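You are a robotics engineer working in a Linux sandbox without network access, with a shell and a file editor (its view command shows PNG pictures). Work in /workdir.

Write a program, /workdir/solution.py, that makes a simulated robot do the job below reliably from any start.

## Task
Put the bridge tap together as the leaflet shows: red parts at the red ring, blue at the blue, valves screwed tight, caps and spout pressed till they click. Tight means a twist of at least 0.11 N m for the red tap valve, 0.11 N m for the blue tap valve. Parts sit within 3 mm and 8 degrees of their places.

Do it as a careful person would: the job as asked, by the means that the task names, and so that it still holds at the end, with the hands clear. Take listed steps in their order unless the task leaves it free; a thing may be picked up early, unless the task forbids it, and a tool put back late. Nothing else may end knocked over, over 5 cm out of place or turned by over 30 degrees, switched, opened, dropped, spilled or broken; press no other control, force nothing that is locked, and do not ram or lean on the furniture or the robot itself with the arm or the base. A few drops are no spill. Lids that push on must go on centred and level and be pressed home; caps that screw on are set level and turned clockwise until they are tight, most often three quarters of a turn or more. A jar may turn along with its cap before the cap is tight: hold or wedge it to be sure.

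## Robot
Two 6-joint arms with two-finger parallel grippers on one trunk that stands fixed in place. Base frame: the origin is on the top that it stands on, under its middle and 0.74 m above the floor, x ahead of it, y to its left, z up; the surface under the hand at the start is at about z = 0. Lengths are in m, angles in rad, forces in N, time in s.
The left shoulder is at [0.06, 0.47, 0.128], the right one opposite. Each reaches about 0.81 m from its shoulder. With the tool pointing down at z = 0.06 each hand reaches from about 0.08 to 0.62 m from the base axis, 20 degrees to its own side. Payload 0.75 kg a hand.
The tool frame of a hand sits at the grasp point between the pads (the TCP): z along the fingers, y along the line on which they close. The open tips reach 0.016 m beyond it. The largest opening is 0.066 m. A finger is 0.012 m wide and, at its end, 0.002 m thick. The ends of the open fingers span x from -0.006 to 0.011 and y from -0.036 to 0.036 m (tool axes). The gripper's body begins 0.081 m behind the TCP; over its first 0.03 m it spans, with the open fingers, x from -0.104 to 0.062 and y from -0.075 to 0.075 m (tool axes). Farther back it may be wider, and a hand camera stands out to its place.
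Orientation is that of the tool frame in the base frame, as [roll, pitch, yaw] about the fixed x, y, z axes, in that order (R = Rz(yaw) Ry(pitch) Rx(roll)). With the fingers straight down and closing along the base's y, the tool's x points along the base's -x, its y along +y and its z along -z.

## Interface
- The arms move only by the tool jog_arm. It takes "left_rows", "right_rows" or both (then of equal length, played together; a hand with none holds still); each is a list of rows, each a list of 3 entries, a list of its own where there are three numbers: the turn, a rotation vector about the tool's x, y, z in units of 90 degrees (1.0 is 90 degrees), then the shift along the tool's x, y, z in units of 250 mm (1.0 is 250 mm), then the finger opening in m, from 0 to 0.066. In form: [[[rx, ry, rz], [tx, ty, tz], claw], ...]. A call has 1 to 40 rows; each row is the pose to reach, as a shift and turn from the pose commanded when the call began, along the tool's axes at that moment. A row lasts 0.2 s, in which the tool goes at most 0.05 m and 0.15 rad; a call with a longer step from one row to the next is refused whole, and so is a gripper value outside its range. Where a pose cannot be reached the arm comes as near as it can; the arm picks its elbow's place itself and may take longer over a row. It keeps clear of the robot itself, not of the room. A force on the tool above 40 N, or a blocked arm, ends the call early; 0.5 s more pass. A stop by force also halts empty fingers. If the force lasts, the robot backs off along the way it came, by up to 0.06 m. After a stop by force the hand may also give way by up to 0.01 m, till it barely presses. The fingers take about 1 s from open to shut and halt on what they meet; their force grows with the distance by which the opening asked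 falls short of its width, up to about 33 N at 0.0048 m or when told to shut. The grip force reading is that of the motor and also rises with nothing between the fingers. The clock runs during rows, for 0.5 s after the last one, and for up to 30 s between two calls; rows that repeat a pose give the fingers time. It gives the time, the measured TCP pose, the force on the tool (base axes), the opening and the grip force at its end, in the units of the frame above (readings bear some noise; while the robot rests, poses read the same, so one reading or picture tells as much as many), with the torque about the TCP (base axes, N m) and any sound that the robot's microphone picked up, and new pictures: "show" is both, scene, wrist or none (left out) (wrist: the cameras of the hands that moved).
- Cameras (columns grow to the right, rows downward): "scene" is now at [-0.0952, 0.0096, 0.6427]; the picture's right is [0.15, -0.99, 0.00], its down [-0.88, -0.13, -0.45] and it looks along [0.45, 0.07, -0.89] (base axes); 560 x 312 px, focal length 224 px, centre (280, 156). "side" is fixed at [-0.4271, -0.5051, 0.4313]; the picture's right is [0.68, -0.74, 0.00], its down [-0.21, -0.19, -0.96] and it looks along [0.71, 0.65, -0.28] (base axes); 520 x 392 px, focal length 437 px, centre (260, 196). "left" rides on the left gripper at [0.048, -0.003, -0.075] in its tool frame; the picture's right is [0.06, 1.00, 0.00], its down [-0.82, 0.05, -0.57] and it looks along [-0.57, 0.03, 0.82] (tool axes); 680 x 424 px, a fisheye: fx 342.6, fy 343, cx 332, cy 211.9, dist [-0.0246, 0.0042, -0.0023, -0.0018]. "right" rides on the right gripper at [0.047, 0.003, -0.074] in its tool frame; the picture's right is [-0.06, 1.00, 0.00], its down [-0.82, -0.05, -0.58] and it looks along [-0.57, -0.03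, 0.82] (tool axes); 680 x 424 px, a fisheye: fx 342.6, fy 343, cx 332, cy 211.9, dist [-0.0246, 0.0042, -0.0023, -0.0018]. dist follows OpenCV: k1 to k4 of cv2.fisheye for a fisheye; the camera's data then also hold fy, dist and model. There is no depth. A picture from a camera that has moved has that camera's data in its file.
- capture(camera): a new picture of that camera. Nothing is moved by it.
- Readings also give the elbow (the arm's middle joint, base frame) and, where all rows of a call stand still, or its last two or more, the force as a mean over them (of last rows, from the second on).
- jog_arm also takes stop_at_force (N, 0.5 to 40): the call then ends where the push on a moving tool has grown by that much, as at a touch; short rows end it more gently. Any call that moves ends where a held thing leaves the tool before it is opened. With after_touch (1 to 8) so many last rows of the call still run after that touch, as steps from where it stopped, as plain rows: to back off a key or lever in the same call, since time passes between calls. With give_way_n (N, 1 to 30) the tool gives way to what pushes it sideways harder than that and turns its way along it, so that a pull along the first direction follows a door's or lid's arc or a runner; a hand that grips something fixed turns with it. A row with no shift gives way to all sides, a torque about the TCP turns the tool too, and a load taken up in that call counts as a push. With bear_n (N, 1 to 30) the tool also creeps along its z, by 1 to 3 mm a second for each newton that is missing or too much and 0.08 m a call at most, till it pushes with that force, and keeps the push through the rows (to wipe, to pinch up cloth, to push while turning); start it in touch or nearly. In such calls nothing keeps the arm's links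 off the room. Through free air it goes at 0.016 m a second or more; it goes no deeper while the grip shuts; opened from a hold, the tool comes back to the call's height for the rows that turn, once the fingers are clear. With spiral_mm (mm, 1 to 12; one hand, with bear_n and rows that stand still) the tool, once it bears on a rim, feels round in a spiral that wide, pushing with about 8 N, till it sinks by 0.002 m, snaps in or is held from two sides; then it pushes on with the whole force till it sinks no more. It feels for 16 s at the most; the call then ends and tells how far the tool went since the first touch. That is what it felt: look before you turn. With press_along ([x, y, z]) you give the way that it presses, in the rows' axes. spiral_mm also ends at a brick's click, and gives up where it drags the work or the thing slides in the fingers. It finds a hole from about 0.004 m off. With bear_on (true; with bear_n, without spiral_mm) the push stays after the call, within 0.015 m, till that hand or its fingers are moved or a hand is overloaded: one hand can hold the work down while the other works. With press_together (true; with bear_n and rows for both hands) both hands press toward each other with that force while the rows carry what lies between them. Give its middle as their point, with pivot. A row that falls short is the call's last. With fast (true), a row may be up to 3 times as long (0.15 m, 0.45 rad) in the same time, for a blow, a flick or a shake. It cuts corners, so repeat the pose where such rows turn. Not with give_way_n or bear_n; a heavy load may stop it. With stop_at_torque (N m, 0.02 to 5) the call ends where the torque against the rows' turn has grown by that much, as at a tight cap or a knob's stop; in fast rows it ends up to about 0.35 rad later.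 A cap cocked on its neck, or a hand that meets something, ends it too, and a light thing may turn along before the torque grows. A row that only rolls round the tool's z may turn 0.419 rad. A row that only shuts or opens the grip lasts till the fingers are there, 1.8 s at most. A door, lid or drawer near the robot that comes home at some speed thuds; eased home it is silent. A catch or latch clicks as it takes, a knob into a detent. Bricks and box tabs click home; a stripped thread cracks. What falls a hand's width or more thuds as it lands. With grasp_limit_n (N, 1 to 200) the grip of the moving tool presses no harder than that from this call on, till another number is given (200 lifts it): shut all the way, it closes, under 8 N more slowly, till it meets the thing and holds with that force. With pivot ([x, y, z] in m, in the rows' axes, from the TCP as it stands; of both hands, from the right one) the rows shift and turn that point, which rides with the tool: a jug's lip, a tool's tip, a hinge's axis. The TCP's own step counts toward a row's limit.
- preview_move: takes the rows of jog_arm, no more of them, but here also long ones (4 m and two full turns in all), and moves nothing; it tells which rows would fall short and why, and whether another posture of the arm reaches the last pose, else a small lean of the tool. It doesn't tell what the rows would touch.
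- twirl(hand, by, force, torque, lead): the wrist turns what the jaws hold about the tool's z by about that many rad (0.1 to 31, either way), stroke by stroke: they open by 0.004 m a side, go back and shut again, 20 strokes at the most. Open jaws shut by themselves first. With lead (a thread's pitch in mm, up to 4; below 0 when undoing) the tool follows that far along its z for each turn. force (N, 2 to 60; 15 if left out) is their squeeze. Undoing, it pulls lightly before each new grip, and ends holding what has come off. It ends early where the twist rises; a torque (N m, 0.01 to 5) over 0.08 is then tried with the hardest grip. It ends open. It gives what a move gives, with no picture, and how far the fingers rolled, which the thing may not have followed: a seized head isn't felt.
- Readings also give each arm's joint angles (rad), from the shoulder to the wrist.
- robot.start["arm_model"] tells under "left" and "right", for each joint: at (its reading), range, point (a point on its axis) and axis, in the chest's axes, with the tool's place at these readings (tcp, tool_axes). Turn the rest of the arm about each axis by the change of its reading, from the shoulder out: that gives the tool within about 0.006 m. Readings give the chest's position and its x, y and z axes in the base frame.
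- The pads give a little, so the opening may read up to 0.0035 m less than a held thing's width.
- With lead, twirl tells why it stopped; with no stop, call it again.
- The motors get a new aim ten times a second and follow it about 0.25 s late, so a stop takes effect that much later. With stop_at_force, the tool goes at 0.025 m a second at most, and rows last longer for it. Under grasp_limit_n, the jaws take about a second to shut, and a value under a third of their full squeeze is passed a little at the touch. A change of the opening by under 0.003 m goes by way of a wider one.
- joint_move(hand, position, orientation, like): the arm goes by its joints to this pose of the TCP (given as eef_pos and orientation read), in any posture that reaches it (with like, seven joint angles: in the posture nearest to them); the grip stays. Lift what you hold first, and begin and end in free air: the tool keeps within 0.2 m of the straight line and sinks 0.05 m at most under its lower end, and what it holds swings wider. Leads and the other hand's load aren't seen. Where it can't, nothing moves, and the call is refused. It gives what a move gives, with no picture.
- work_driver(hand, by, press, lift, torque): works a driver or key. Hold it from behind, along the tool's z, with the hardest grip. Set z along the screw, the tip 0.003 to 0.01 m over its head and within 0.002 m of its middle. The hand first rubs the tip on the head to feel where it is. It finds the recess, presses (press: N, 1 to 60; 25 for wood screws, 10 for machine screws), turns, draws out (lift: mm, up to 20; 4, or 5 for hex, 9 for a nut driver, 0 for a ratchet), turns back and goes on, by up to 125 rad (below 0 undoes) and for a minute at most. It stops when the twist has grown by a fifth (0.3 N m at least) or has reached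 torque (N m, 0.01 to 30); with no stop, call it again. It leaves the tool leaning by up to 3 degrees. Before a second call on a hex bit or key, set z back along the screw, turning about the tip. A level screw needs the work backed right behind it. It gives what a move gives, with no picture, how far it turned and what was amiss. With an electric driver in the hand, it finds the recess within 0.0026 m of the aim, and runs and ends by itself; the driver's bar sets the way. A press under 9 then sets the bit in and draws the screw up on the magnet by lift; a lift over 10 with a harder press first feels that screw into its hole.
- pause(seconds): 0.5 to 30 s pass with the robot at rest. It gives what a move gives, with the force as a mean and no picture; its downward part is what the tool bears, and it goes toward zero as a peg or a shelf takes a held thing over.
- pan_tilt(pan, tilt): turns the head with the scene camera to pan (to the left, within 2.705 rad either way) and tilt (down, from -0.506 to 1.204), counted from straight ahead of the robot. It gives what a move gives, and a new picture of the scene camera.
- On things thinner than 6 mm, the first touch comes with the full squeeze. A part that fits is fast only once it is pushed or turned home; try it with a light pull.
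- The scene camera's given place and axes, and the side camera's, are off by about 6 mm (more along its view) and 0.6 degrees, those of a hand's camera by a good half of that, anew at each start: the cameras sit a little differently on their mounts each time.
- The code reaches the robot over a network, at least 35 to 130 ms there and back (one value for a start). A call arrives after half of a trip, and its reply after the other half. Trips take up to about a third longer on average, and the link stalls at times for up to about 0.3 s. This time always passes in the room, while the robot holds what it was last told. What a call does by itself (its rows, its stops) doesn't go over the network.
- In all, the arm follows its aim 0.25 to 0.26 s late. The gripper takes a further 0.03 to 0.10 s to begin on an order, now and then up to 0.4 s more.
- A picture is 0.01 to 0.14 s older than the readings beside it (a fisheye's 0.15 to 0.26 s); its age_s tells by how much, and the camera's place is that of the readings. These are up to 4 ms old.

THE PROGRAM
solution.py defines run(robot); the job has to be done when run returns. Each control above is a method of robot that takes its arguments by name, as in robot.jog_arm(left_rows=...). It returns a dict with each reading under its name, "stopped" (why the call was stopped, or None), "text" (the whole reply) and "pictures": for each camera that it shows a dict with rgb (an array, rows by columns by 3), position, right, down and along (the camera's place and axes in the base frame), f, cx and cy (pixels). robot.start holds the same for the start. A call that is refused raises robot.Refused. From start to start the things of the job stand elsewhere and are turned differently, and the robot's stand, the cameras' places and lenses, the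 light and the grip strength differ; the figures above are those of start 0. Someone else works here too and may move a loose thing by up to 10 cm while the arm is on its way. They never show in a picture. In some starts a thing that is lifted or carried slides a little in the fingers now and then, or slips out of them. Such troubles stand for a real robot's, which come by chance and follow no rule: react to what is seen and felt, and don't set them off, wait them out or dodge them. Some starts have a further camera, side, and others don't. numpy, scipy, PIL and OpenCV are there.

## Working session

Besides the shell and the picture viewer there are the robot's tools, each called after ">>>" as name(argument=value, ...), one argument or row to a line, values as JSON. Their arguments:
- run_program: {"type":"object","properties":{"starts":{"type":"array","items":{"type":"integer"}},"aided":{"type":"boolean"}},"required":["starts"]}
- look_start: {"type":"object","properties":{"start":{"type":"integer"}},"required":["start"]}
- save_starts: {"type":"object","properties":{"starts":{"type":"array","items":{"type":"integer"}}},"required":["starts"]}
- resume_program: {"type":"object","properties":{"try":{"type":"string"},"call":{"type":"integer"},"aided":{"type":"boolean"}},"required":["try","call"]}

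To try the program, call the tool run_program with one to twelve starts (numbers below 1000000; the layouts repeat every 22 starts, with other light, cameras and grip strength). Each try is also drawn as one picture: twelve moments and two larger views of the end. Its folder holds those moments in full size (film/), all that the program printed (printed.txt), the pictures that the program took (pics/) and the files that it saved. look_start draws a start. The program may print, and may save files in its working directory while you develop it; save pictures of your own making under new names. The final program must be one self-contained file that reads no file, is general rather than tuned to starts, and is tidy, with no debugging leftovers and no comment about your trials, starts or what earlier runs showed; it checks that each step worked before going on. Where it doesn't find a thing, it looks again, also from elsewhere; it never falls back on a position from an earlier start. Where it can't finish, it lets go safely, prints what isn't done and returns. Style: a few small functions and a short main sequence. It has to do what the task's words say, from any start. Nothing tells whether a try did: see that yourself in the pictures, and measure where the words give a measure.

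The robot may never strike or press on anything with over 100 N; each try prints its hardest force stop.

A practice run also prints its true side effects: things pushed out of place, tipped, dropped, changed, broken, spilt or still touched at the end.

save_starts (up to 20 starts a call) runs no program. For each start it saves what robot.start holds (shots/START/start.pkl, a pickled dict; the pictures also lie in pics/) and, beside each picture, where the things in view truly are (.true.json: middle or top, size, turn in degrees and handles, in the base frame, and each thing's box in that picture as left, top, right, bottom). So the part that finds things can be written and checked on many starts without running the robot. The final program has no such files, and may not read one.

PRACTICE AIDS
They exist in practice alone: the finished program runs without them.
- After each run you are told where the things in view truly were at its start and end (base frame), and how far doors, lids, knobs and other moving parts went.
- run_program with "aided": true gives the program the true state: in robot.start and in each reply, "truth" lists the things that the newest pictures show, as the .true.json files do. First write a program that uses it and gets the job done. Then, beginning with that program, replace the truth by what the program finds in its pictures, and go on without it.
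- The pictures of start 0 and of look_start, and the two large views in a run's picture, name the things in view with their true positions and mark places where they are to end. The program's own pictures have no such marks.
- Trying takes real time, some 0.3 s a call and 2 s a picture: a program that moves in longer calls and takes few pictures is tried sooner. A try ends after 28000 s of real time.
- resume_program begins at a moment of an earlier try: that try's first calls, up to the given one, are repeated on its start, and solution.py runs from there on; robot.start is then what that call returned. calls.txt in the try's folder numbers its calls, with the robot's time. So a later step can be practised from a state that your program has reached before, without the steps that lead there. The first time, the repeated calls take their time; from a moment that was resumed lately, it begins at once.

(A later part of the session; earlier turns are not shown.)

```bash
cd /workdir && ls && wc -l src/* dev/* tools/* && cat src/10_geometry.py src/20_shapes.py src/22_models.py
```

```text
__pycache__
dev
pics
runs
shots
solution.py
src
start0
tools
v
   79 src/10_geometry.py
   65 src/20_shapes.py
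   38 src/22_models.py
  125 src/30_view.py
  138 src/40_arm.py
   37 src/50_bench.py
   40 dev/aid.py
   55 dev/base.py
   21 dev/e1.py
   30 dev/e2.py
   17 dev/e3.py
   17 dev/e4.py
   16 dev/e5.py
   15 dev/e6.py
   28 dev/e7.py
    8 dev/e8.py
   62 dev/mech.py
   47 dev/rec.py
   21 tools/a1.py
   18 tools/a10.py
   15 tools/a2.py
   16 tools/a3.py
   29 tools/a4.py
   34 tools/a5.py
   16 tools/a6.py
   39 tools/a7.py
   39 tools/a8.py
   23 tools/a9.py
   10 tools/ak.py
   13 tools/b1.py
   17 tools/b2.py
   26 tools/b3.py
    2 tools/build.sh
   23 tools/cam.py
   71 tools/fit.py
    5 tools/fits.py
   26 tools/kin.py
   40 tools/lib.py
   13 tools/mont.py
    8 tools/o.sh
    3 tools/pics.py
    8 tools/truth.py
 1353 total
import itertools

import cv2
import numpy as np
from scipy import ndimage
from scipy.optimize import least_squares
from scipy.spatial.transform import Rotation

MM = 1e-3
DEG = np.pi / 180
UP = np.array([0.0, 0.0, 1.0])


class Trouble(Exception):
    """A step did not work out."""


# ---------------------------------------------------------------- poses (4 x 4 matrices)

def frame(place=(0, 0, 0), turn=(0, 0, 0)):
    """The pose with this origin and rotation vector; takes stacks as well."""
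    place, turn = np.broadcast_arrays(np.asarray(place, float), np.asarray(turn, float))
    pose = np.zeros(place.shape[:-1] + (4, 4))
    pose[..., :3, :3] = Rotation.from_rotvec(turn.reshape(-1, 3).copy()).as_matrix().reshape(place.shape + (3,))
    pose[..., :3, 3], pose[..., 3, 3] = place, 1
    return pose


def about(axis, angle):
    return frame(turn=np.multiply.outer(angle, np.eye(3)["xyz".index(axis)]))


def inverse(pose):
    return np.linalg.inv(pose)


def origin(pose):
    return pose[..., :3, 3]


def apply(pose, points):
    return np.asarray(points) @ pose[:3, :3].T + pose[:3, 3]


def nudged(pose, change, pivot=None):
    """The pose shifted by change[:3] and turned by change[3:], in its own axes or the pivot's."""
    step = frame(change[..., :3], change[..., 3:])
    return pose @ step if pivot is None else pivot @ step @ inverse(pivot) @ pose


def difference(pose, other):
    """The change that nudges other onto pose."""
    step = inverse(other) @ pose
    return np.concatenate([origin(step), Rotation.from_matrix(step[..., :3, :3]).as_rotvec()], -1)


def raised(pose, height):
    return frame(np.multiply.outer(height, UP)) @ pose


def length(vectors):
    return np.linalg.norm(vectors, axis=-1)


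def unit(vectors):
    return vectors / (length(vectors)[..., None] + 1e-12)


def bearing(vector):
    return np.arctan2(vector[..., 1], vector[..., 0])


def lean(pose):
    """The angle between a pose's z axis and the vertical."""
    return np.arccos(np.clip(pose[..., 2, 2], -1, 1))


def wrapped(angle, period=2 * np.pi):
    return (angle + period / 2) % period - period / 2


# ---------------------------------------------------------------- shapes of the things (mm)

class Tube:
    """A surface through a run of rings, each given by its pose and radius."""

    def __init__(self, poses, radii, weight=1.0):
        self.poses, self.radii, self.weight = poses, radii, weight
        spokes = about("z", np.linspace(0, 2 * np.pi, 41))[:, :3, 0]
        self.grid = origin(poses)[:, None] + radii[:, None, None] * np.einsum("kij,nj->kni", poses[:, :3, :3], spokes)
        self.normals = np.cross(self.grid[1:, 1:] - self.grid[:-1, :-1], self.grid[1:, :-1] - self.grid[:-1, 1:])
        course = unit(np.diff(self.grid[:, 0], axis=0))
        self.sharp = (course[1:] * course[:-1]).sum(1) < 0.75

    def moved(self, pose):
        return Tube(pose @ self.poses, self.radii, self.weight)

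    def outline(self, eye):
        """The mesh's edges that are silhouettes or creases from there."""
        grid = self.grid
        front = ((eye - grid[1:, 1:]) * self.normals).sum(-1) > 0
        along = front != np.roll(front, 1, axis=1)
        around = (front[1:] != front[:-1]) | (front[1:] & self.sharp[:, None])
        return np.concatenate([np.stack([grid[:-1, :-1], grid[1:, :-1]], 2)[along],
                               np.stack([grid[1:-1, :-1], grid[1:-1, 1:]], 2)[around]])


class Shape:
    """Tubes and straight edges; the origin is under the middle of the foot."""

    def __init__(self, tubes, edges=np.zeros((0, 2, 3))):
        self.tubes, self.edges = tubes, edges
        self.discs = np.concatenate([tube.poses for tube in tubes])
        self.radii = np.concatenate([tube.radii for tube in tubes])
        self.cloud = np.concatenate([tube.grid[::2, :-1:5].reshape(-1, 3) for tube in tubes])
        self.height = max(tube.grid[..., 2].max() for tube in tubes)

    def outline(self, eye):
        """Evenly spread points on the contours that show from there, and their directions."""
        pieces = [tube.outline(eye) for tube in self.tubes] + [self.edges]
        weights = np.repeat([tube.weight for tube in self.tubes] + [0.5], [len(piece) for piece in pieces])
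        first, last = np.concatenate(pieces).transpose(1, 0, 2)
        run = np.r_[0, np.cumsum(weights * length(unit(last - eye) - unit(first - eye)))]
        count = int(np.clip(run[-1] / 0.008, 80, 450))
        share, index = np.modf(np.interp((np.arange(count) + 0.5) * run[-1] / count, run, np.arange(len(run))))
        course = (last - first)[index.astype(int)]
        points = first[index.astype(int)] + share[:, None] * course
        rays, axes, gaps = unit(eye - points), self.discs[:, :3, 2], origin(self.discs) - points[:, None]
        reach = (gaps * axes).sum(-1) / (rays @ axes.T + 1e-9)
        hidden = ((reach > MM) & (length(rays[:, None] * reach[..., None] - gaps) < self.radii - 0.2 * MM)).any(1)
        return points[~hidden], unit(course[~hidden])


def polyline(corners, step):
    """Points along the corners, at most a step apart."""
    corners = np.asarray(corners, float)
    legs = [np.linspace(a, b, int(length(b - a) / step) + 1, endpoint=False) for a, b in zip(corners, corners[1:])]
    return np.concatenate(legs + [corners[-1:]])


def lathe(profile, pose=np.eye(4), weight=1.0):
    """A turned piece from its (radius, height) pairs."""
    radii, heights = polyline(profile, 4).T * MM
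    return Tube(pose @ frame(np.outer(heights, UP)), radii, weight)


POSTS = {"blue": frame([0.075, 0, 0.0862]), "red": frame([-0.075, 0, 0.0862])}
SOCKET = frame([0, 0, 0.0942])
BLOCK_RIM = polyline(np.array([(1, 1, 1), (-1, 1, 1), (-1, -1, 1), (1, -1, 1), (1, 1, 1)]) * (0.135, 0.0797, 0.0388), 0.015)
BODY = Shape([lathe([(27.3, -43), (27.3, -40.7), (20, -36)], post, 0.6) for post in POSTS.values()]
             + [lathe([(19, -36), (19, -10)], post, 0) for post in POSTS.values()]
             + [lathe([(20.1, -10), (20.1, 0), (10.3, 0), (10.3, -1)], post) for post in POSTS.values()]
             + [lathe([(16, -2), (16, 0), (9.35, 0), (9.35, -1)], SOCKET), lathe([(16, -40), (16, -2)], SOCKET, 0),
                lathe([(10, -60), (10, 60)], frame([0, 0, 0.063], [0, np.pi / 2, 0]), 0)],
             np.stack([BLOCK_RIM[:-1], BLOCK_RIM[1:]], 1))
VALVE = Shape([lathe([(0, 0), (6.5, 0), (8.3, 2), (8.4, 19), (9.8, 20), (9.8, 28)]), lathe([(12, 28), (12, 40)], weight=0),
               lathe([(11, 40), (10.7, 40), (10.7, 48), (9.8, 50), (8, 51), (3.9, 51)]),
               lathe([(4, 51), (4, 80), (3.6, 81.3), (2.8, 82), (0, 82)])])
SHROUD = Shape([lathe([(13.7, 1), (13.7, 0), (19, 0), (18.5, 17), (16.5, 22), (12, 25), (8, 26), (4.5, 26), (4.5, 25)])])
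HEAD = Shape([lathe([(4.4, 1), (4.4, 0), (10, 0), (11.2, 3), (10.5, 16), (8.8, 20), (4.4, 20), (4.4, 19)])]
             + [lathe([(3.2, 11), (3, 18), (4.9, 25), (4.6, 27), (3, 29), (0, 29)],
                      about("z", turn) @ frame([0, 0, 0.0125], [0, np.pi / 2, 0])) for turn in np.arange(4) * np.pi / 2])
CAP = Shape([lathe([(0, 0), (9.6, 0), (9.6, 10.5), (8.4, 13.3), (5, 15), (0, 15.5)])])

FINGER_EDGES = MM * np.array([[(14.3, 15.3, -15.7), (7.3, 1.2, 18.1)], [(7.3, 0.1, 16.0), (-1.3, 0.1, 15.9)],
                              [(-2.0, 0.1, 15.7), (-24.1, 6.2, -45.1)], [(6.8, 3.8, -26.1), (8.5, 7.0, -40.9)],
                              [(9.7, 6.6, -43.6), (15.5, 7.1, -49.6)], [(15.5, 7.9, -55.8), (3.5, 7.6, -55.9)]])
FINGER_COVER = MM * polyline([(-2, 0, 17), (7, 0, 19), (15, 15, -15), (19, 25, -28), (22, 45, -36), (22, 150, -36),
                              (-100, 150, -90), (-42, 10, -90), (-24, 6, -45), (-2, 0, 17)], 8)


class Fingers:
    """The edges of the open fingers, in the tool's frame."""

    def __init__(self, opening):
        self.opening = opening

    def outline(self, eye):
        counts = (14, 6, 20, 5, 5, 6)
        points = np.concatenate([np.linspace(*edge, 2 * n + 1)[1::2] for edge, n in zip(FINGER_EDGES, counts)])
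        course = np.repeat(unit(FINGER_EDGES[:, 1] - FINGER_EDGES[:, 0]), counts, axis=0)
        return [np.concatenate([half, half * (1, -1, 1)]) for half in (points + (0, self.opening / 2, 0), course)]
```

```bash
cd /workdir && cat src/30_view.py src/40_arm.py src/50_bench.py
```

```text
# ---------------------------------------------------------------- pictures

def camera_pose(picture):
    axes = np.transpose([picture["right"], picture["down"], picture["along"]])
    return frame(picture["position"], Rotation.from_matrix(axes).as_rotvec())


def sample(image, pixels, method=cv2.INTER_LINEAR):
    pixels = np.asarray(pixels, np.float32)
    values = cv2.remap(image, pixels.reshape(-1, pixels.shape[-2], 2), None, method)
    return values.reshape(pixels.shape[:-1] + image.shape[2:])


class View:
    """A picture, the pose of its camera, its edges and the part of it that nothing hides."""

    def __init__(self, picture, pose):
        self.lens, self.pose, self.blurred = picture, pose, {}
        self.focus = np.array([picture["f"], picture.get("fy", picture["f"])])
        self.centre = np.array([picture["cx"], picture["cy"]])
        rgb = np.asarray(picture["rgb"], np.float32)
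        self.rgb = rgb / max(np.percentile(rgb.mean(2), 70), 1)
        light = np.log(cv2.GaussianBlur(self.rgb, (0, 0), 0.7).mean(2) + 0.5)
        colour = np.log(cv2.GaussianBlur(self.rgb, (0, 0), 1.2) + 0.25)
        features = np.dstack([1.5 * light, 4 * (colour[..., 0] - colour[..., 1]), 3 * (colour[..., 1] - colour[..., 2])])
        self.slopes = [cv2.Sobel(features, -1, *order, scale=1 / 8) for order in ((1, 0), (0, 1))]
        self.free = np.pad(np.ones(np.array(light.shape) - 6, np.float32), 3)
        if "dist" in picture:
            self.free *= length(np.dstack(np.indices(light.shape)[::-1]) - self.centre) < picture["f"]

    def widening(self, angle):
        return np.polyval(np.r_[self.lens["dist"][::-1], 1], np.minimum(angle, 1.3) ** 2)

    def pixels(self, points):
        local = apply(inverse(self.pose), points)
        angle = np.arctan2(length(local[..., :2]), local[..., 2])
        radius = angle * self.widening(angle) if "dist" in self.lens else np.tan(np.minimum(angle, 1.5))
        return self.centre + self.focus * unit(local[..., :2]) * radius[..., None]

    def hide(self, polygon):
        corners = [np.round(polygon).astype(np.int32)]
        cv2.fillPoly(self.free, corners, 0)
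        cv2.polylines(self.free, corners, True, 0, 7)
        self.blurred = {}

    def edges(self, blur):
        """The edges' strength and direction, as vectors of the doubled angle."""
        if not self.blurred:
            x, y = self.slopes
            xx, xy, yy = (x * x).sum(2), (x * y).sum(2), (y * y).sum(2)
            self.blurred[0] = np.dstack([xx - yy, 2 * xy]) * (self.free / (xx + yy + 0.05 ** 2))[..., None]
        if blur not in self.blurred:
            self.blurred[blur] = cv2.GaussianBlur(self.blurred[0], (0, 0), blur)
        return self.blurred[blur]

    def nearest_edges(self, pixels, normals, reach):
        """For each contour point, how far along its normal the best edge lies, and how clear it is."""
        steps = np.arange(-reach, reach + 0.1, 0.25)
        probes = pixels[:, None] + normals[:, None] * steps[:, None]
        slope = length(sum(sample(self.slopes[i], probes, cv2.INTER_CUBIC) * normals[:, i, None, None] for i in (0, 1)))
        peaks = np.pad((slope[:, 1:-1] > slope[:, :-2]) & (slope[:, 1:-1] >= slope[:, 2:]), ((0, 0), (1, 1)))
        clear = peaks * sample(self.free, probes) * slope ** 2 / (slope ** 2 + 0.04 ** 2)
        best = (clear * np.sqrt(slope) * np.exp(-(steps / reach) ** 2)).argmax(1)
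        return steps[best], clear[np.arange(len(best)), best]


class Fit:
    """The pose near a guess at which a shape's contours lie on the picture's edges.

    spread is the guess's uncertainty in mm and degrees, along the guess's axes or the pivot's.
    quality is the share of the visible contour that has found an edge.
    """

    def __init__(self, view, shape, guess, spread, pivot=None):
        self.view, self.shape, self.guess, self.pivot = view, shape, guess, pivot
        self.spread = np.multiply(spread, np.repeat([MM, DEG], 3))
        self.change = np.zeros(6)
        self.search()
        for reach in (4, 3, 2, 2):
            self.refine(reach)

    @property
    def pose(self):
        return nudged(self.guess, self.change * self.spread, self.pivot)

    def contour(self):
        """The contour's pixels, its normals, and the pixels' motion for each unit of change."""
        pose = self.pose
        points, course = self.shape.outline(origin(inverse(pose) @ self.view.pose))
        pixels = self.view.pixels(apply(pose, points))
        normals = unit(self.view.pixels(apply(pose, points + 1e-4 * course)) - pixels)[:, ::-1] * (1, -1)
        near = nudged(self.guess, (self.change + 0.01 * np.eye(6)) * self.spread, self.pivot)
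        return pixels, normals, 100 * (self.view.pixels([apply(other, points) for other in near]) - pixels)

    def search(self, count=1000):
        """Evolves a crowd of poses on ever sharper edges."""
        random = np.random.default_rng(0)
        crowd = random.normal(size=(2 * count, 6))
        pixels, normals, motion = self.contour()
        coarsest = np.clip(np.round(min(length(pixels.std(0)), length(motion).max()) / 5), 2, 8)
        for blur in np.minimum((8, 8, 4, 4, 4, 2, 2, 2, 1, 1), coarsest):
            x, y = normals.T
            moved = pixels + np.tensordot(crowd - self.change, motion, 1)
            score = np.tensordot(sample(self.view.edges(blur), moved), np.c_[x * x - y * y, 2 * x * y])
            best = crowd[np.argsort(-score * np.exp(-0.01 * (crowd ** 2).sum(1)))[:count // 20]]
            self.change = best[0]
            pixels, normals, motion = self.contour()
            a, b, c = random.choice(best, (3, count))
            young = a + (b - c) * random.uniform(0, 0.75, (count, 1)) + random.normal(0, 0.01 * blur, (count, 6))
            crowd = np.concatenate([best, young])

    def refine(self, reach):
        pixels, normals, motion = self.contour()
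        effect = (motion * normals).sum(-1).T
        gaps, clear = self.view.nearest_edges(pixels, normals, reach)
        step = np.zeros(6)
        for _ in range(8):
            weights = clear / (1 + (3 * (gaps - effect @ step) / reach) ** 2)
            certainty = effect.T @ (effect * weights[:, None]) / 4 + np.eye(6)
            step = np.linalg.solve(certainty, effect.T @ (weights * gaps) / 4 - self.change)
        self.change = self.change + step
        self.doubt = np.linalg.inv(certainty) * np.outer(self.spread, self.spread)
        self.quality = weights.sum() / max(sample(self.view.free, pixels).sum(), 0.2 * len(pixels))


# ---------------------------------------------------------------- the arms

UPPER_ARM, FOREARM, HAND, CRANK = 0.30585, 0.3, 0.1997, 0.19595
OPEN = 0.066


class Arm:
    """One arm. Its poses and joints are true ones: the readings with the joints' offsets added."""

    def __init__(self, robot, name):
        self.robot, self.name, self.reply = robot, name, robot.start
        self.shoulder = np.array([0.06, 0.47 if name == "left" else -0.47, 0.128])
        self.offsets, self.slack, self.trim = np.zeros(6), np.zeros(3), np.zeros(3)
        self.aim, self.sure, self.goal, self.claw = self.read_pose, False, self.joints, OPEN
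        self.given_mount = self.mount = inverse(self.read_pose) @ camera_pose(robot.start["pictures"][name])

    def forward(self, joints):
        waist, lift, bend, twist, pitch, roll = np.moveaxis(joints, -1, 0)
        return (frame(self.shoulder) @ about("z", waist) @ about("y", lift + CRANK) @ frame(UPPER_ARM * UP)
                @ about("y", bend - CRANK) @ frame(FOREARM * UP)
                @ about("z", twist) @ about("y", pitch) @ about("z", roll) @ frame(HAND * UP))

    def solve(self, pose):
        """The joints for a pose; where it is too far, those of the stretched arm."""
        wrist = origin(pose) - HAND * pose[..., :3, 2] - self.shoulder
        bend = np.arccos(np.clip((length(wrist) ** 2 - UPPER_ARM ** 2 - FOREARM ** 2) / (2 * UPPER_ARM * FOREARM), -1, 1))
        lift = (np.arctan2(length(wrist[..., :2]), wrist[..., 2])
                - np.arctan2(FOREARM * np.sin(bend), UPPER_ARM + FOREARM * np.cos(bend)))
        hand = about("y", -lift - bend) @ about("z", -bearing(wrist)) @ pose
        return np.stack([bearing(wrist), lift - CRANK, bend + CRANK, bearing(hand[..., 2]), lean(hand),
                         np.arctan2(hand[..., 2, 1], -hand[..., 2, 0])], -1)

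    def reading(self, what):
        return self.reply[f"{self.name}_{what}"]

    @property
    def read_pose(self):
        return frame(self.reading("eef_pos"), Rotation.from_euler("xyz", self.reading("orientation")).as_rotvec())

    @property
    def joints(self):
        return self.solve(self.read_pose) + self.offsets

    @property
    def pose(self):
        return self.forward(self.joints)

    def aim_for(self, joints, slack):
        """What to ask for, so that weight and friction leave the arm there; slack is the way each big joint last turned."""
        out = UPPER_ARM * np.sin(joints[1] + CRANK) + FOREARM * np.sin(joints[1] + joints[2])
        lag = 1e-3 * (np.array([0, 43 * out, 8]) - slack * (1.2, 31 * out, 7))
        return frame(self.trim) @ self.forward(joints - self.offsets - np.r_[lag, 0, 0, 0])

    def follow(self, path, **options):
        """Goes through joint values. Tells whether nothing stopped it."""
        aims = [self.aim]
        for joints in path:
            self.slack = np.clip(self.slack + (joints - self.goal)[:3] / 0.002, -1, 1)
            self.goal = joints
            step = difference(self.aim_for(joints, self.slack), aims[-1])
            count = int(max(length(step[:3]) / 0.047, length(step[3:]) / 0.145)) + 1
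            aims.extend(nudged(aims[-1], np.outer(np.arange(1, count + 1) / count, step)))
        for first in range(0, len(aims) - 1, 40):
            rows = [[(step[3:] / (np.pi / 2)).tolist(), (step[:3] / 0.25).tolist(), float(self.claw)]
                    for step in difference(np.array(aims[first + 1:first + 41]), aims[first])]
            self.reply = self.robot.jog_arm(**{f"{self.name}_rows": rows}, **options)
            if self.reply["stopped"] or "out of reach" in self.reply["text"]:
                self.aim, self.sure, self.goal, self.trim = self.read_pose, False, self.joints, np.zeros(3)
                return False
        self.aim = aims[-1]
        return True

    def line(self, pose, pace=0.025, **options):
        """Goes straight to a pose, at most pace a row."""
        start = self.forward(self.goal)
        step = difference(pose, start)
        shares = eased(max(length(step[:3]) / pace, length(step[3:]) / 0.1))
        return self.follow(self.solve(nudged(start, np.outer(shares, step))), **options)

    def swing(self, pose):
        """Goes to a pose by the joints."""
        turn, self.trim = self.solve(pose) - self.goal, np.zeros(3)
        poses = self.forward(self.goal + np.outer(np.linspace(0, 1, 11), turn))
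        steps = difference(poses[1:], poses[:-1])
        shares = eased(10 * max(length(steps[:, :3]).max() / 0.04, length(steps[:, 3:]).max() / 0.13))
        self.follow(self.goal + np.outer(shares, turn))

    def settle(self, tolerance=0.5 * MM):
        """In free air: makes up for what the tool has come to rest beside its goal."""
        for _ in range(6):
            miss = (origin(self.pose) - origin(self.forward(self.goal))) * (1, 1, 0)
            if length(miss) < tolerance:
                return
            self.trim = self.trim - 0.8 * miss
            self.follow([self.goal])

    def reset(self):
        """In free air: gives the robot an aim that is known."""
        self.goal, self.slack, self.trim = self.joints, np.zeros(3), np.zeros(3)
        self.aim, self.sure = self.aim_for(self.goal, self.slack), True
        self.reply = self.robot.joint_move(hand=self.name, position=origin(self.aim).tolist(),
                                           orientation=Rotation.from_matrix(self.aim[:3, :3]).as_euler("xyz").tolist(),
                                           like=list(self.reading("joint angles")))

    def grip(self, opening, **options):
        self.claw = opening
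        self.follow([self.goal], **options)
        return self.reading("grip_width")

    def look(self):
        """A new view of the hand's camera, without the fingers."""
        picture = self.robot.capture(camera=self.name)["pictures"][self.name]
        self.seen_from = self.solve(camera_pose(picture) @ inverse(self.given_mount))
        tool = self.forward(self.seen_from + self.offsets)
        view = View(picture, tool @ self.mount)
        for side in (1, -1):
            view.hide(view.pixels(apply(tool, (FINGER_COVER + (0, self.reading("grip_width") / 2, 0)) * (1, side, 1))))
        return view

    def find_mount(self):
        """Measures where the camera sits on the hand by the outline of the open fingers."""
        view = View(self.robot.capture(camera=self.name)["pictures"][self.name], self.given_mount)
        fit = Fit(view, Fingers(self.reading("grip_width")), np.eye(4), (3, 3, 4, 0.3, 0.3, 0.3))
        self.mount = inverse(fit.pose) @ self.given_mount
        return fit


def eased(rows):
    """Shares of a way that takes so many rows at full pace, with a slow start and end."""
    steps = np.r_[0.3, np.ones(int(rows)), 0.5, 0.2, 0.05]
    return np.cumsum(steps) / steps.sum()


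def pointing(place, heading, tilt=0.0):
    """The tool at a place, fingers down and then raised by tilt toward the heading."""
    return frame(place) @ about("z", heading) @ about("y", np.pi - tilt)


# ---------------------------------------------------------------- the bench

class Bench:
    """The robot and what is known of the table. A Kalman filter holds the joints' offsets and the body's place."""

    def __init__(self, robot):
        self.robot = robot
        self.arms = [Arm(robot, "left"), Arm(robot, "right")]
        self.state = np.zeros(15)
        self.doubt = np.diag(np.r_[[0.015, 0.02, 0.02, 0.05, 0.05, 0.05] * 2, 0.01, 0.01, 0.04] ** 2)
        self.arms[0].offsets, self.arms[1].offsets = self.state[:6], self.state[6:12]

    @property
    def body(self):
        return on_table(*self.state[12:])

    def learn(self, arm, fit):
        """Takes in a sighting of the body."""
        seen, first = arm.mount @ inverse(fit.view.pose) @ fit.pose, 6 * self.arms.index(arm)

        def mismatch(state):
            return difference(arm.forward(arm.seen_from + state[first:first + 6]) @ seen, on_table(*state[12:]))

        noise = fit.doubt + np.diag(np.repeat([0.7 * MM, 0.25 * DEG], 3) ** 2)
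        state = self.state
        for _ in range(3):
            effect = np.transpose([mismatch(state + step) - mismatch(state) for step in 1e-5 * np.eye(15)]) / 1e-5
            gain = self.doubt @ effect.T @ np.linalg.inv(effect @ self.doubt @ effect.T + noise)
            state = self.state - gain @ (mismatch(state) + effect @ (self.state - state))
        self.state[:] = state
        self.doubt -= gain @ effect @ self.doubt


def on_table(x, y, yaw):
    return frame([x, y, 0], yaw * UP)
```

```bash
cd /workdir && cat dev/rec.py dev/aid.py dev/mech.py dev/e8.py tools/build.sh tools/o.sh tools/lib.py tools/fits.py tools/pics.py tools/truth.py
```

```text
# ======================= dev harness
import pickle, builtins, time, traceback
np.set_printoptions(precision=1, suppress=True, linewidth=200)
NPIC={}; LOG=[]; FITS=[]; OUT=open('out.txt','w')
def note(*a): builtins.print(*a,file=OUT,flush=True)
def print(*a):
    builtins.print(*a); note('PRINT',*a)
def pstr(p): return '%s r%s'%(origin(p)*1e3,np.degrees(Rotation.from_matrix(p[:3,:3]).as_rotvec()))
def dstr(d): return '%s %s'%(d[:3]*1e3,np.degrees(d[3:]))
SKIP=('stops so far','time_s','left_','right_','chest','head pan','left joints','right joints')
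class Rec:
    def __init__(s, robot):
        s.r=robot; s.start=robot.start; s.Refused=robot.Refused; s.truth=robot.start.get('truth'); s.arms={}
        LOG.append(('start',{},robot.start))
    def __getattr__(s,name):
        f=getattr(s.r,name)
        def g(**k):
            out=f(**k); LOG.append((name,k,{**out,'pictures':{c:{a:b for a,b in p.items() if a!='rgb'} for c,p in out.get('pictures',{}).items()}}))
            for c,p in out.get('pictures',{}).items(): NPIC[c]=NPIC.get(c,0)+1; p['id']='%s%d'%(c[0].upper(),NPIC[c])
            if out.get('pictures') and out.get('truth') is not None: s.truth=out['truth']
            h=k.get('hand') or ('left' if 'left_rows' in k else 'right' if 'right_rows' in k else None)
            extra=[l for l in out['text'].split('\n') if not l.startswith(SKIP)] if h else ''
            opts={a:b for a,b in k.items() if not a.endswith('rows') and a not in('position','orientation','like','hand')}
            if h: note('  #%d t%.0f'%(len(LOG)-1,out['time_s']),name[:5],h[0],len(k.get(h+'_rows',())),opts or '',np.array(out[h+'_eef_pos'])*1e3,'F',out[h+'_force'],'Tz',out[h+'_ft_torque'][2],'w%.1f'%(out[h+'_grip_width']*1e3),out[h+'_gripper_force'],extra or '')
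            else: note('  #%d'%(len(LOG)-1),name,[p['id'] for p in out.get('pictures',{}).values()],opts if name!='capture' else '')
            return out
        return g
def record(fit,label=''):
    FITS.append(dict(id=fit.view.lens.get('id'),label=label,q=fit.quality,pix=fit.contour()[0],pose=fit.pose,cam=fit.view.pose,guess=fit.guess))
    note('   fit',label,fit.view.lens.get('id'),'q%.2f'%fit.quality,pstr(fit.pose),'chg',dstr(fit.change*fit.spread),'sd',dstr(np.sqrt(np.diag(fit.doubt))))
    return fit
VIEWS={}
_vinit=View.__init__
def vinit(self,picture,pose):
    _vinit(self,picture,pose); VIEWS[picture.get('id')]=({a:b for a,b in picture.items() if a!='rgb'},pose)
View.__init__=vinit
def things(truth,name): return [t for t in truth if name in t['name']]
KEEP={}
def run(robot):
    r=Rec(robot); t=time.process_time()
    try: main(r)
    except Exception: note(traceback.format_exc()); raise
    finally:
        note('cpu',time.process_time()-t)
        pickle.dump(dict(log=LOG,fits=FITS,views=VIEWS,keep=KEEP),open('log.pkl','wb'))

def park(arm):
    arm.swing(pointing(arm.shoulder*(1,1,0)+(0.26,0,0.3),0))
def heading(arm,p): return bearing(np.asarray(p)-arm.shoulder)
def above(arm,p,z,turn=0,tilt=0,rmax=0.585):
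    """pose above p, drawn in till reachable"""
    p=np.array([p[0],p[1],z]); h=heading(arm,p)
    while True:
        T=pointing(p,h+turn,tilt)
        if length(origin(T)-HAND*T[:3,2]-arm.shoulder)<rmax: return T
        p=p-0.005*np.array([np.cos(h),np.sin(h),0])
def see_body(B,arm,spread=(8,8,8,3,3,3),learn=True):
    f=record(Fit(arm.look(),BODY,B.body,spread),'body')
    if f.quality>0.35 and learn:
        B.learn(arm,f); note('   off',np.degrees(arm.offsets).round(2).tolist(),'body',B.state[12:]*[1e3,1e3,57.3])
    return f
def setup(r,which=(0,1)):
    B=Bench(r); b=things(r.start['truth'],'body')[0]; B.state[12:]=[*b['centre'][:2],np.radians(b['yaw'])]
    for arm in B.arms:
        arm.reset(); arm.swing(above(arm,origin(arm.pose),0.3)); park(arm)
        record(arm.find_mount(),'fingers')
    r.capture(camera='scene'); B.truth=r.truth
    for i in which:
        arm=B.arms[i]; c=origin(B.body); u=unit((c-arm.shoulder)*(1,1,0))
        arm.swing(above(arm,c,0.28))
        for k,(p,z,turn,tilt) in enumerate([(c,0.2,0,0),(c-0.15*u,0.17,0,0.35),(c,0.16,1.2,0),(c,0.16,-1.2,0)]):
            arm.swing(above(arm,p,z,turn,tilt))
            if k==0:
                f=record(Fit(arm.look(),BODY,B.body,(10,10,10,3,3,3),pivot=arm.pose@frame(-HAND*UP)),'body'); B.learn(arm,f)
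            else: see_body(B,arm)
        arm.swing(above(arm,c,0.28))
        if i!=which[-1]: park(arm)
    KEEP['state']=B.state; KEEP['mount']=[a.mount for a in B.arms]
    return B
def err(arm,label=''):
    note('      at',origin(arm.pose)*1e3,'err',label,(origin(arm.pose)-origin(arm.forward(arm.goal)))*1e3)
_follow=Arm.follow
def follow(self,*a,**k):
    ok=_follow(self,*a,**k); err(self); return ok
Arm.follow=follow

def tr(r,name): note('   truth',[(t['centre'],t['yaw'],t['tilt'],t['foot_top_z']) for t in things(r.truth,name)+things(r.truth,'body')])
def pick(r,B,A,name,S,z,k=0,tilt=0,h=None):
    t=things(B.truth,name)[k]; c=np.array([*t['centre'][:2],t['foot_top_z'][0]]); note('==',t)
    if h is None: h=heading(A,c)
    if 'head' in name: h+=wrapped(np.radians(t['yaw']+45)-h,np.pi/2)
    P=frame(c,(h-np.pi/4*('head' in name))*UP); g=pointing(z*UP,np.pi/4*('head' in name),tilt)@frame([-0.0025,0,-0.012])
    A.claw=OPEN; A.swing(above(A,c,0.22)); A.reset()
    A.swing(raised(P@g,0.06))
    f=record(Fit(A.look(),S,P,(4,4,2,1,1,3*(S is HEAD))),name); P=f.pose
    if f.quality<0.2:
        A.swing(above(A,c,0.22)); park(A); r.capture(camera='scene'); B.truth=r.truth; return pick(r,B,A,name,S,z,k,tilt)
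    A.line(raised(P@g,0.03)); A.line(P@g)
    A.grip(0)
    A.line(raised(P@g,0.12))
    f=record(Fit(A.look(),S,A.pose@inverse(g),(2,2,2,2,2,2*(S is HEAD)),pivot=A.pose),'held '+name); tr(r,name)
    return A.mount@inverse(f.view.pose)@f.pose
def target(A,body,seat,held,turn=0):
    T=body@seat; tool=T@inverse(held); h=heading(A,origin(T))+turn
    return T@about('z',h-(bearing(tool[:3,1])-np.pi/2))@inverse(held)
def spiral(A,n=10,mm=4,**k):
    A.follow([A.goal]*2,bear_n=n,spiral_mm=mm,press_along=(A.pose[:3,:3].T@-UP).tolist(),**k)
def valve(r,B,A,col):
    name=col+' tap valve'; held=pick(r,B,A,name,VALVE,0.037)
    seat=POSTS[col]@frame(-0.028*UP)
    G=target(A,B.body,seat,held); A.swing(above(A,origin(A.pose),0.22)); A.swing(above(A,origin(G),0.2)); A.line(raised(G,0.04))
    G=target(A,see_body(B,A,(4,4,4,1,1,1),False).pose,seat,held); note('seated tool',pstr(G))
    A.line(raised(G,0.032)); A.line(raised(G,0.015),0.005); A.look(); tr(r,name)
    A.line(raised(G,0.002),0.004); A.look(); tr(r,name)
    return origin(G@held)
def strokes(r,B,A,c,name):
    h=heading(A,c); z=0.055; A.grip(0.036); A.line(pointing(c+z*UP,h))
    for k in range(14):
        A.claw=0.036; A.follow([A.goal]*2); A.swing(pointing(c+z*UP,h+np.pi/3)); A.grip(0)
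        ok=A.follow(A.goal+np.outer(np.linspace(0,2*np.pi/3,17)[1:],np.eye(6)[5]),stop_at_torque=0.15); z-=0.0006
        if not ok and not A.follow(A.goal+np.outer(np.linspace(0,1,31)[1:],np.eye(6)[5]),stop_at_torque=0.3): break
    A.grip(0.05); A.line(raised(A.pose,0.07)); A.look(); tr(r,name)
SPINDLE=VALVE.tubes[3].moved(frame(-0.028*UP))
def mount(r,B,A,name,S,zg,col,zs,enter,under,k=0,n=24):
    held=pick(r,B,A,name,S,zg,k)
    seat=POSTS[col]@frame(zs*UP); clear=0.054-zs
    G=target(A,B.body,seat,held); A.swing(above(A,origin(A.pose),0.22)); A.swing(above(A,origin(G),0.21)); A.line(raised(G,clear+0.035))
    v=A.look(); post=B.body@POSTS[col]
    if S is CAP: post=frame(origin(post),B.hyaw*UP)
    post=record(Fit(v,under,post,(3,3,1,.5,.5,5*(S is CAP))),'stack').pose
    f=record(Fit(v,S,v.pose@inverse(A.mount)@held,(1,1,1,1,1,2*(S is HEAD))),'held'); held=A.mount@inverse(v.pose)@f.pose
    G=target(A,post,frame(zs*UP),held); note('seated tool',pstr(G))
    rng=np.random.default_rng(1); hits=[]
    for i in range(n+20):
        off=np.r_[rng.uniform(-2.5,2.5,2),0]*MM*(i>0) if i<n else np.mean(hits,0)*(1,1,0)+np.r_[rng.normal(0,.5,2),0]*MM
        H=frame(off)@G
        A.line(raised(H,enter+0.008),0.008); A.line(raised(H,enter+0.003),0.003); a=origin(A.pose)-origin(G)
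        A.line(raised(H,enter-0.005),0.003); b=origin(A.pose)-origin(G)
        note('PECK',name,(a-enter*UP)*1e3,(b-enter*UP)*1e3,A.reading('force'))
        if b[2]<enter-0.0025:
            hits.append(b)
            if i>=n: break
    A.look(); tr(r,name)
    for z in (0.004,0,-0.004,-0.008,-0.012,-0.016,-0.02): A.line(raised(H,min(z,enter-0.005)),0.004); note('PUSH',z,(origin(A.pose)-origin(G))*1e3,A.reading('force'),[l for l in A.reply['text'].split('\n') if not l.startswith(SKIP)])
    A.look(); tr(r,name); B.hyaw=bearing((A.pose@held)[:3,0])
    A.line(A.pose); A.grip(A.reading('grip_width')+0.015); A.line(raised(A.pose,0.05)); A.look(); tr(r,name)
    A.swing(above(A,origin(A.pose),0.24))

def main(r):
    B=setup(r,(1,0)); L,R=B.arms
    strokes(r,B,L,valve(r,B,L,'red'),'red tap')
    mount(r,B,L,'shroud',SHROUD,0.012,'red',0,0.030,Shape([t.moved(frame(-0.028*UP)) for t in VALVE.tubes[1:]]))
    mount(r,B,L,'head',HEAD,0.012,'red',0.026,0.028,Shape([SPINDLE]+SHROUD.tubes))
    park(L)
    mount(r,B,R,'red index',CAP,0.009,'red',0.046,0.008,Shape([SPINDLE]+[t.moved(frame(0.026*UP)) for t in HEAD.tubes]))
#!/bin/bash
cd /workdir; cat src/*.py "$@" > solution.py; python3 -m py_compile solution.py
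#!/bin/bash
# o.sh START FROM [TO]
d=$(ls -d /workdir/runs/*_start$1 | tail -1); sed -n "/${2:-.}/,${3:-\$}p" $d/out.txt | python3 -c "
import sys,re
t=sys.stdin.read()
t=re.sub(r' \[[-0-9. ]*\] (F .*)\n +at',r' \1 at',t); t=re.sub(r'\n +truth',' truth',t); t=re.sub(r' +',' ',t); t=t.replace('jog_a ','').replace('[ ','[').replace(', ',',')
t=re.sub(r' #\d+ capture \S+ *\n(?= fit)','',t); t=re.sub(r' sd \[[^]]*\] \[[^]]*\]','',t)
print(t)" | cut -c1-${W:-420}
import glob,pickle,sys,os,json
sys.path.insert(0,'/workdir/tools')
exec(compile(''.join(open(f).read() for f in sorted(glob.glob('/workdir/src/*.py'))),'/workdir/solution.py','exec'))
from mont import mont
np.set_printoptions(precision=2,suppress=True,linewidth=190)
def rdir(r): return sorted(glob.glob(f'/workdir/runs/{r}*' if '_' in str(r) else f'/workdir/runs/*_start{r}'))[-1] if not str(r).startswith(('runs','/')) else r
_L={}
def load(r):
    if r not in _L: _L[r]=pickle.load(open(rdir(r)+'/log.pkl','rb'))
    return _L[r]
def img(r,i): return cv2.imread(sorted(glob.glob(f'{rdir(r)}/pics/*_'+dict(L='left',R='right',S='scene')[i[0]]+'.png'),key=lambda f:int(f.split('/')[-1].split('_')[0]))[int(i[1:])])
def getview(r,i):
    lens,pose=load(r)['views'][i]; return View({**lens,'rgb':img(r,i)[...,::-1]},pose)
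def overlay(im,pix,size=300,pad=15,col=(0,255,0),dots=True):
    if size is None: k=1; lo=np.zeros(2); out=im.copy()
    else:
        p=np.clip(pix,0,im.shape[1::-1]); c=(p.min(0)+p.max(0))/2; h=(p.max(0)-p.min(0)).max()/2+pad; k=size/(2*h); lo=c-h
        out=cv2.warpAffine(im,np.array([[k,0,-lo[0]*k],[0,k,-lo[1]*k]]),(size,size),flags=cv2.INTER_CUBIC)
    if dots:
        for u in (pix-lo)*k: cv2.circle(out,tuple(np.round(u).astype(int)),1,col,-1)
    return out
def pstr(p): return '%s r%s'%((origin(p)*1e3).round(1),np.degrees(Rotation.from_matrix(p[:3,:3]).as_rotvec()).round(1))
def dstr(d): return '%s %s'%((d[:3]*1e3).round(1),np.degrees(d[3:]).round(1))
def bgr(v): return np.ascontiguousarray(v.lens['rgb'][...,::-1])
def rays(v,pix):
    u=(np.asarray(pix,float)-v.centre)/v.focus; r=length(u); a=np.arctan(r)
    if 'dist' in v.lens:
        for _ in range(8): a=r/v.widening(a)
    return np.concatenate([unit(u)*np.sin(a)[...,None],np.cos(a)[...,None]],-1)@v.pose[:3,:3].T
def flat(v,c,xr,zr,k=10,up=UP,gamma=.7,grid=True):
    c=np.array(c,float); side=unit(np.cross(c-origin(v.pose),up))
    X,Z=np.meshgrid(np.arange(xr[0]*k,xr[1]*k)/k,np.arange(zr[1]*k,zr[0]*k,-1)/k)
    im=sample(bgr(v),v.pixels(c+MM*(X[...,None]*side+Z[...,None]*up)),cv2.INTER_CUBIC); im=(255*(im/255.)**gamma).astype(np.uint8); g=im.copy()
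    if not grid: return im
    for x in range(-300,300,5): cv2.line(g,(int((x-xr[0])*k),0),(int((x-xr[0])*k),9999),(0,255,0) if x%10==0 else (200,200,200),1)
    for z in range(-300,300,5):
        cv2.line(g,(0,int((zr[1]-z)*k)),(9999,int((zr[1]-z)*k)),(0,255,0) if z%10==0 else (200,200,200),1)
    im=cv2.addWeighted(im,.75,g,.25,0)
    for z in range(-300,300,10): cv2.putText(im,str(z),(0,int((zr[1]-z)*k)),0,.4,(0,255,255),1)
    return im
from lib import *
import re
r=sys.argv[1]; pat=sys.argv[2] if len(sys.argv)>2 else ''; size=int(sys.argv[3]) if len(sys.argv)>3 else 300
F=[f for f in load(r)['fits'] if re.search(pat,f['label']+' '+str(f['id']))][:40]
mont([overlay(img(r,f['id']),f['pix'],size or None) for f in F],min(len(F),1500//size if size else 3),labels=['%s %s %.2f'%(f['id'],f['label'],f['q']) for f in F],scale=1 if size else .75)
from lib import *
r=sys.argv[1]; sc=float(sys.argv[2]); ids=sys.argv[3:]
mont([img(r,i) for i in ids],min(len(ids),int(1540/(680*sc))),labels=ids,scale=sc)
import json,glob,pickle
def truth(s):
    out={}
    for f in sorted(glob.glob(f'/workdir/shots/{s}/pics/*.true.json')):
        for t in json.load(open(f))['things']:
            out[(t['name'],tuple(t['centre']))]=t
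    return list(out.values())
def start(s): return pickle.load(open(f'/workdir/shots/{s}/start.pkl','rb'))
```

```bash
cd /workdir && cat tools/mont.py && python3 tools/pics.py 014_ 0.75 L12 L13 L14 L15 L16 L17 L18 L19 L20; ls runs/014_start0 runs/014_start0/film; ls start0/pics
```

```text
import sys,cv2,numpy as np
def mont(ims,cols,out='/workdir/v/a.png',labels=None,scale=1):
    ims=[cv2.imread(i) if isinstance(i,str) else i.copy() for i in ims]
    if scale!=1: ims=[cv2.resize(i,None,fx=scale,fy=scale,interpolation=cv2.INTER_CUBIC if scale>1 else cv2.INTER_AREA) for i in ims]
    h=max(i.shape[0] for i in ims); w=max(i.shape[1] for i in ims)
    rows=-(-len(ims)//cols); M=np.zeros((rows*h,cols*w,3),np.uint8)
    for k,i in enumerate(ims):
        i=np.ascontiguousarray(i)
        if labels: cv2.putText(i,str(labels[k]),(3,13),0,0.45,(0,255,255),1,cv2.LINE_AA)
        M[k//cols*h:k//cols*h+i.shape[0],k%cols*w:k%cols*w+i.shape[1]]=i
    cv2.imwrite(out,M)
if __name__=='__main__':
    mont(sys.argv[3:],int(sys.argv[1]),scale=float(sys.argv[2]),labels=[a.split('/')[-1] for a in sys.argv[3:]])
runs/014_start0:
calls.txt
film
film.png
log.pkl
out.txt
pics
printed.txt
solution.py

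runs/014_start0/film:
00_0s.png
01_20s.png
02_46s.png
03_72s.png
04_95s.png
05_120s.png
06_176s.png
07_221s.png
08_277s.png
09_343s.png
10_425s.png
11_515s.png
000_left.json
000_left.png
000_right.json
000_right.png
000_scene.json
000_scene.png
000_side.json
000_side.png
```

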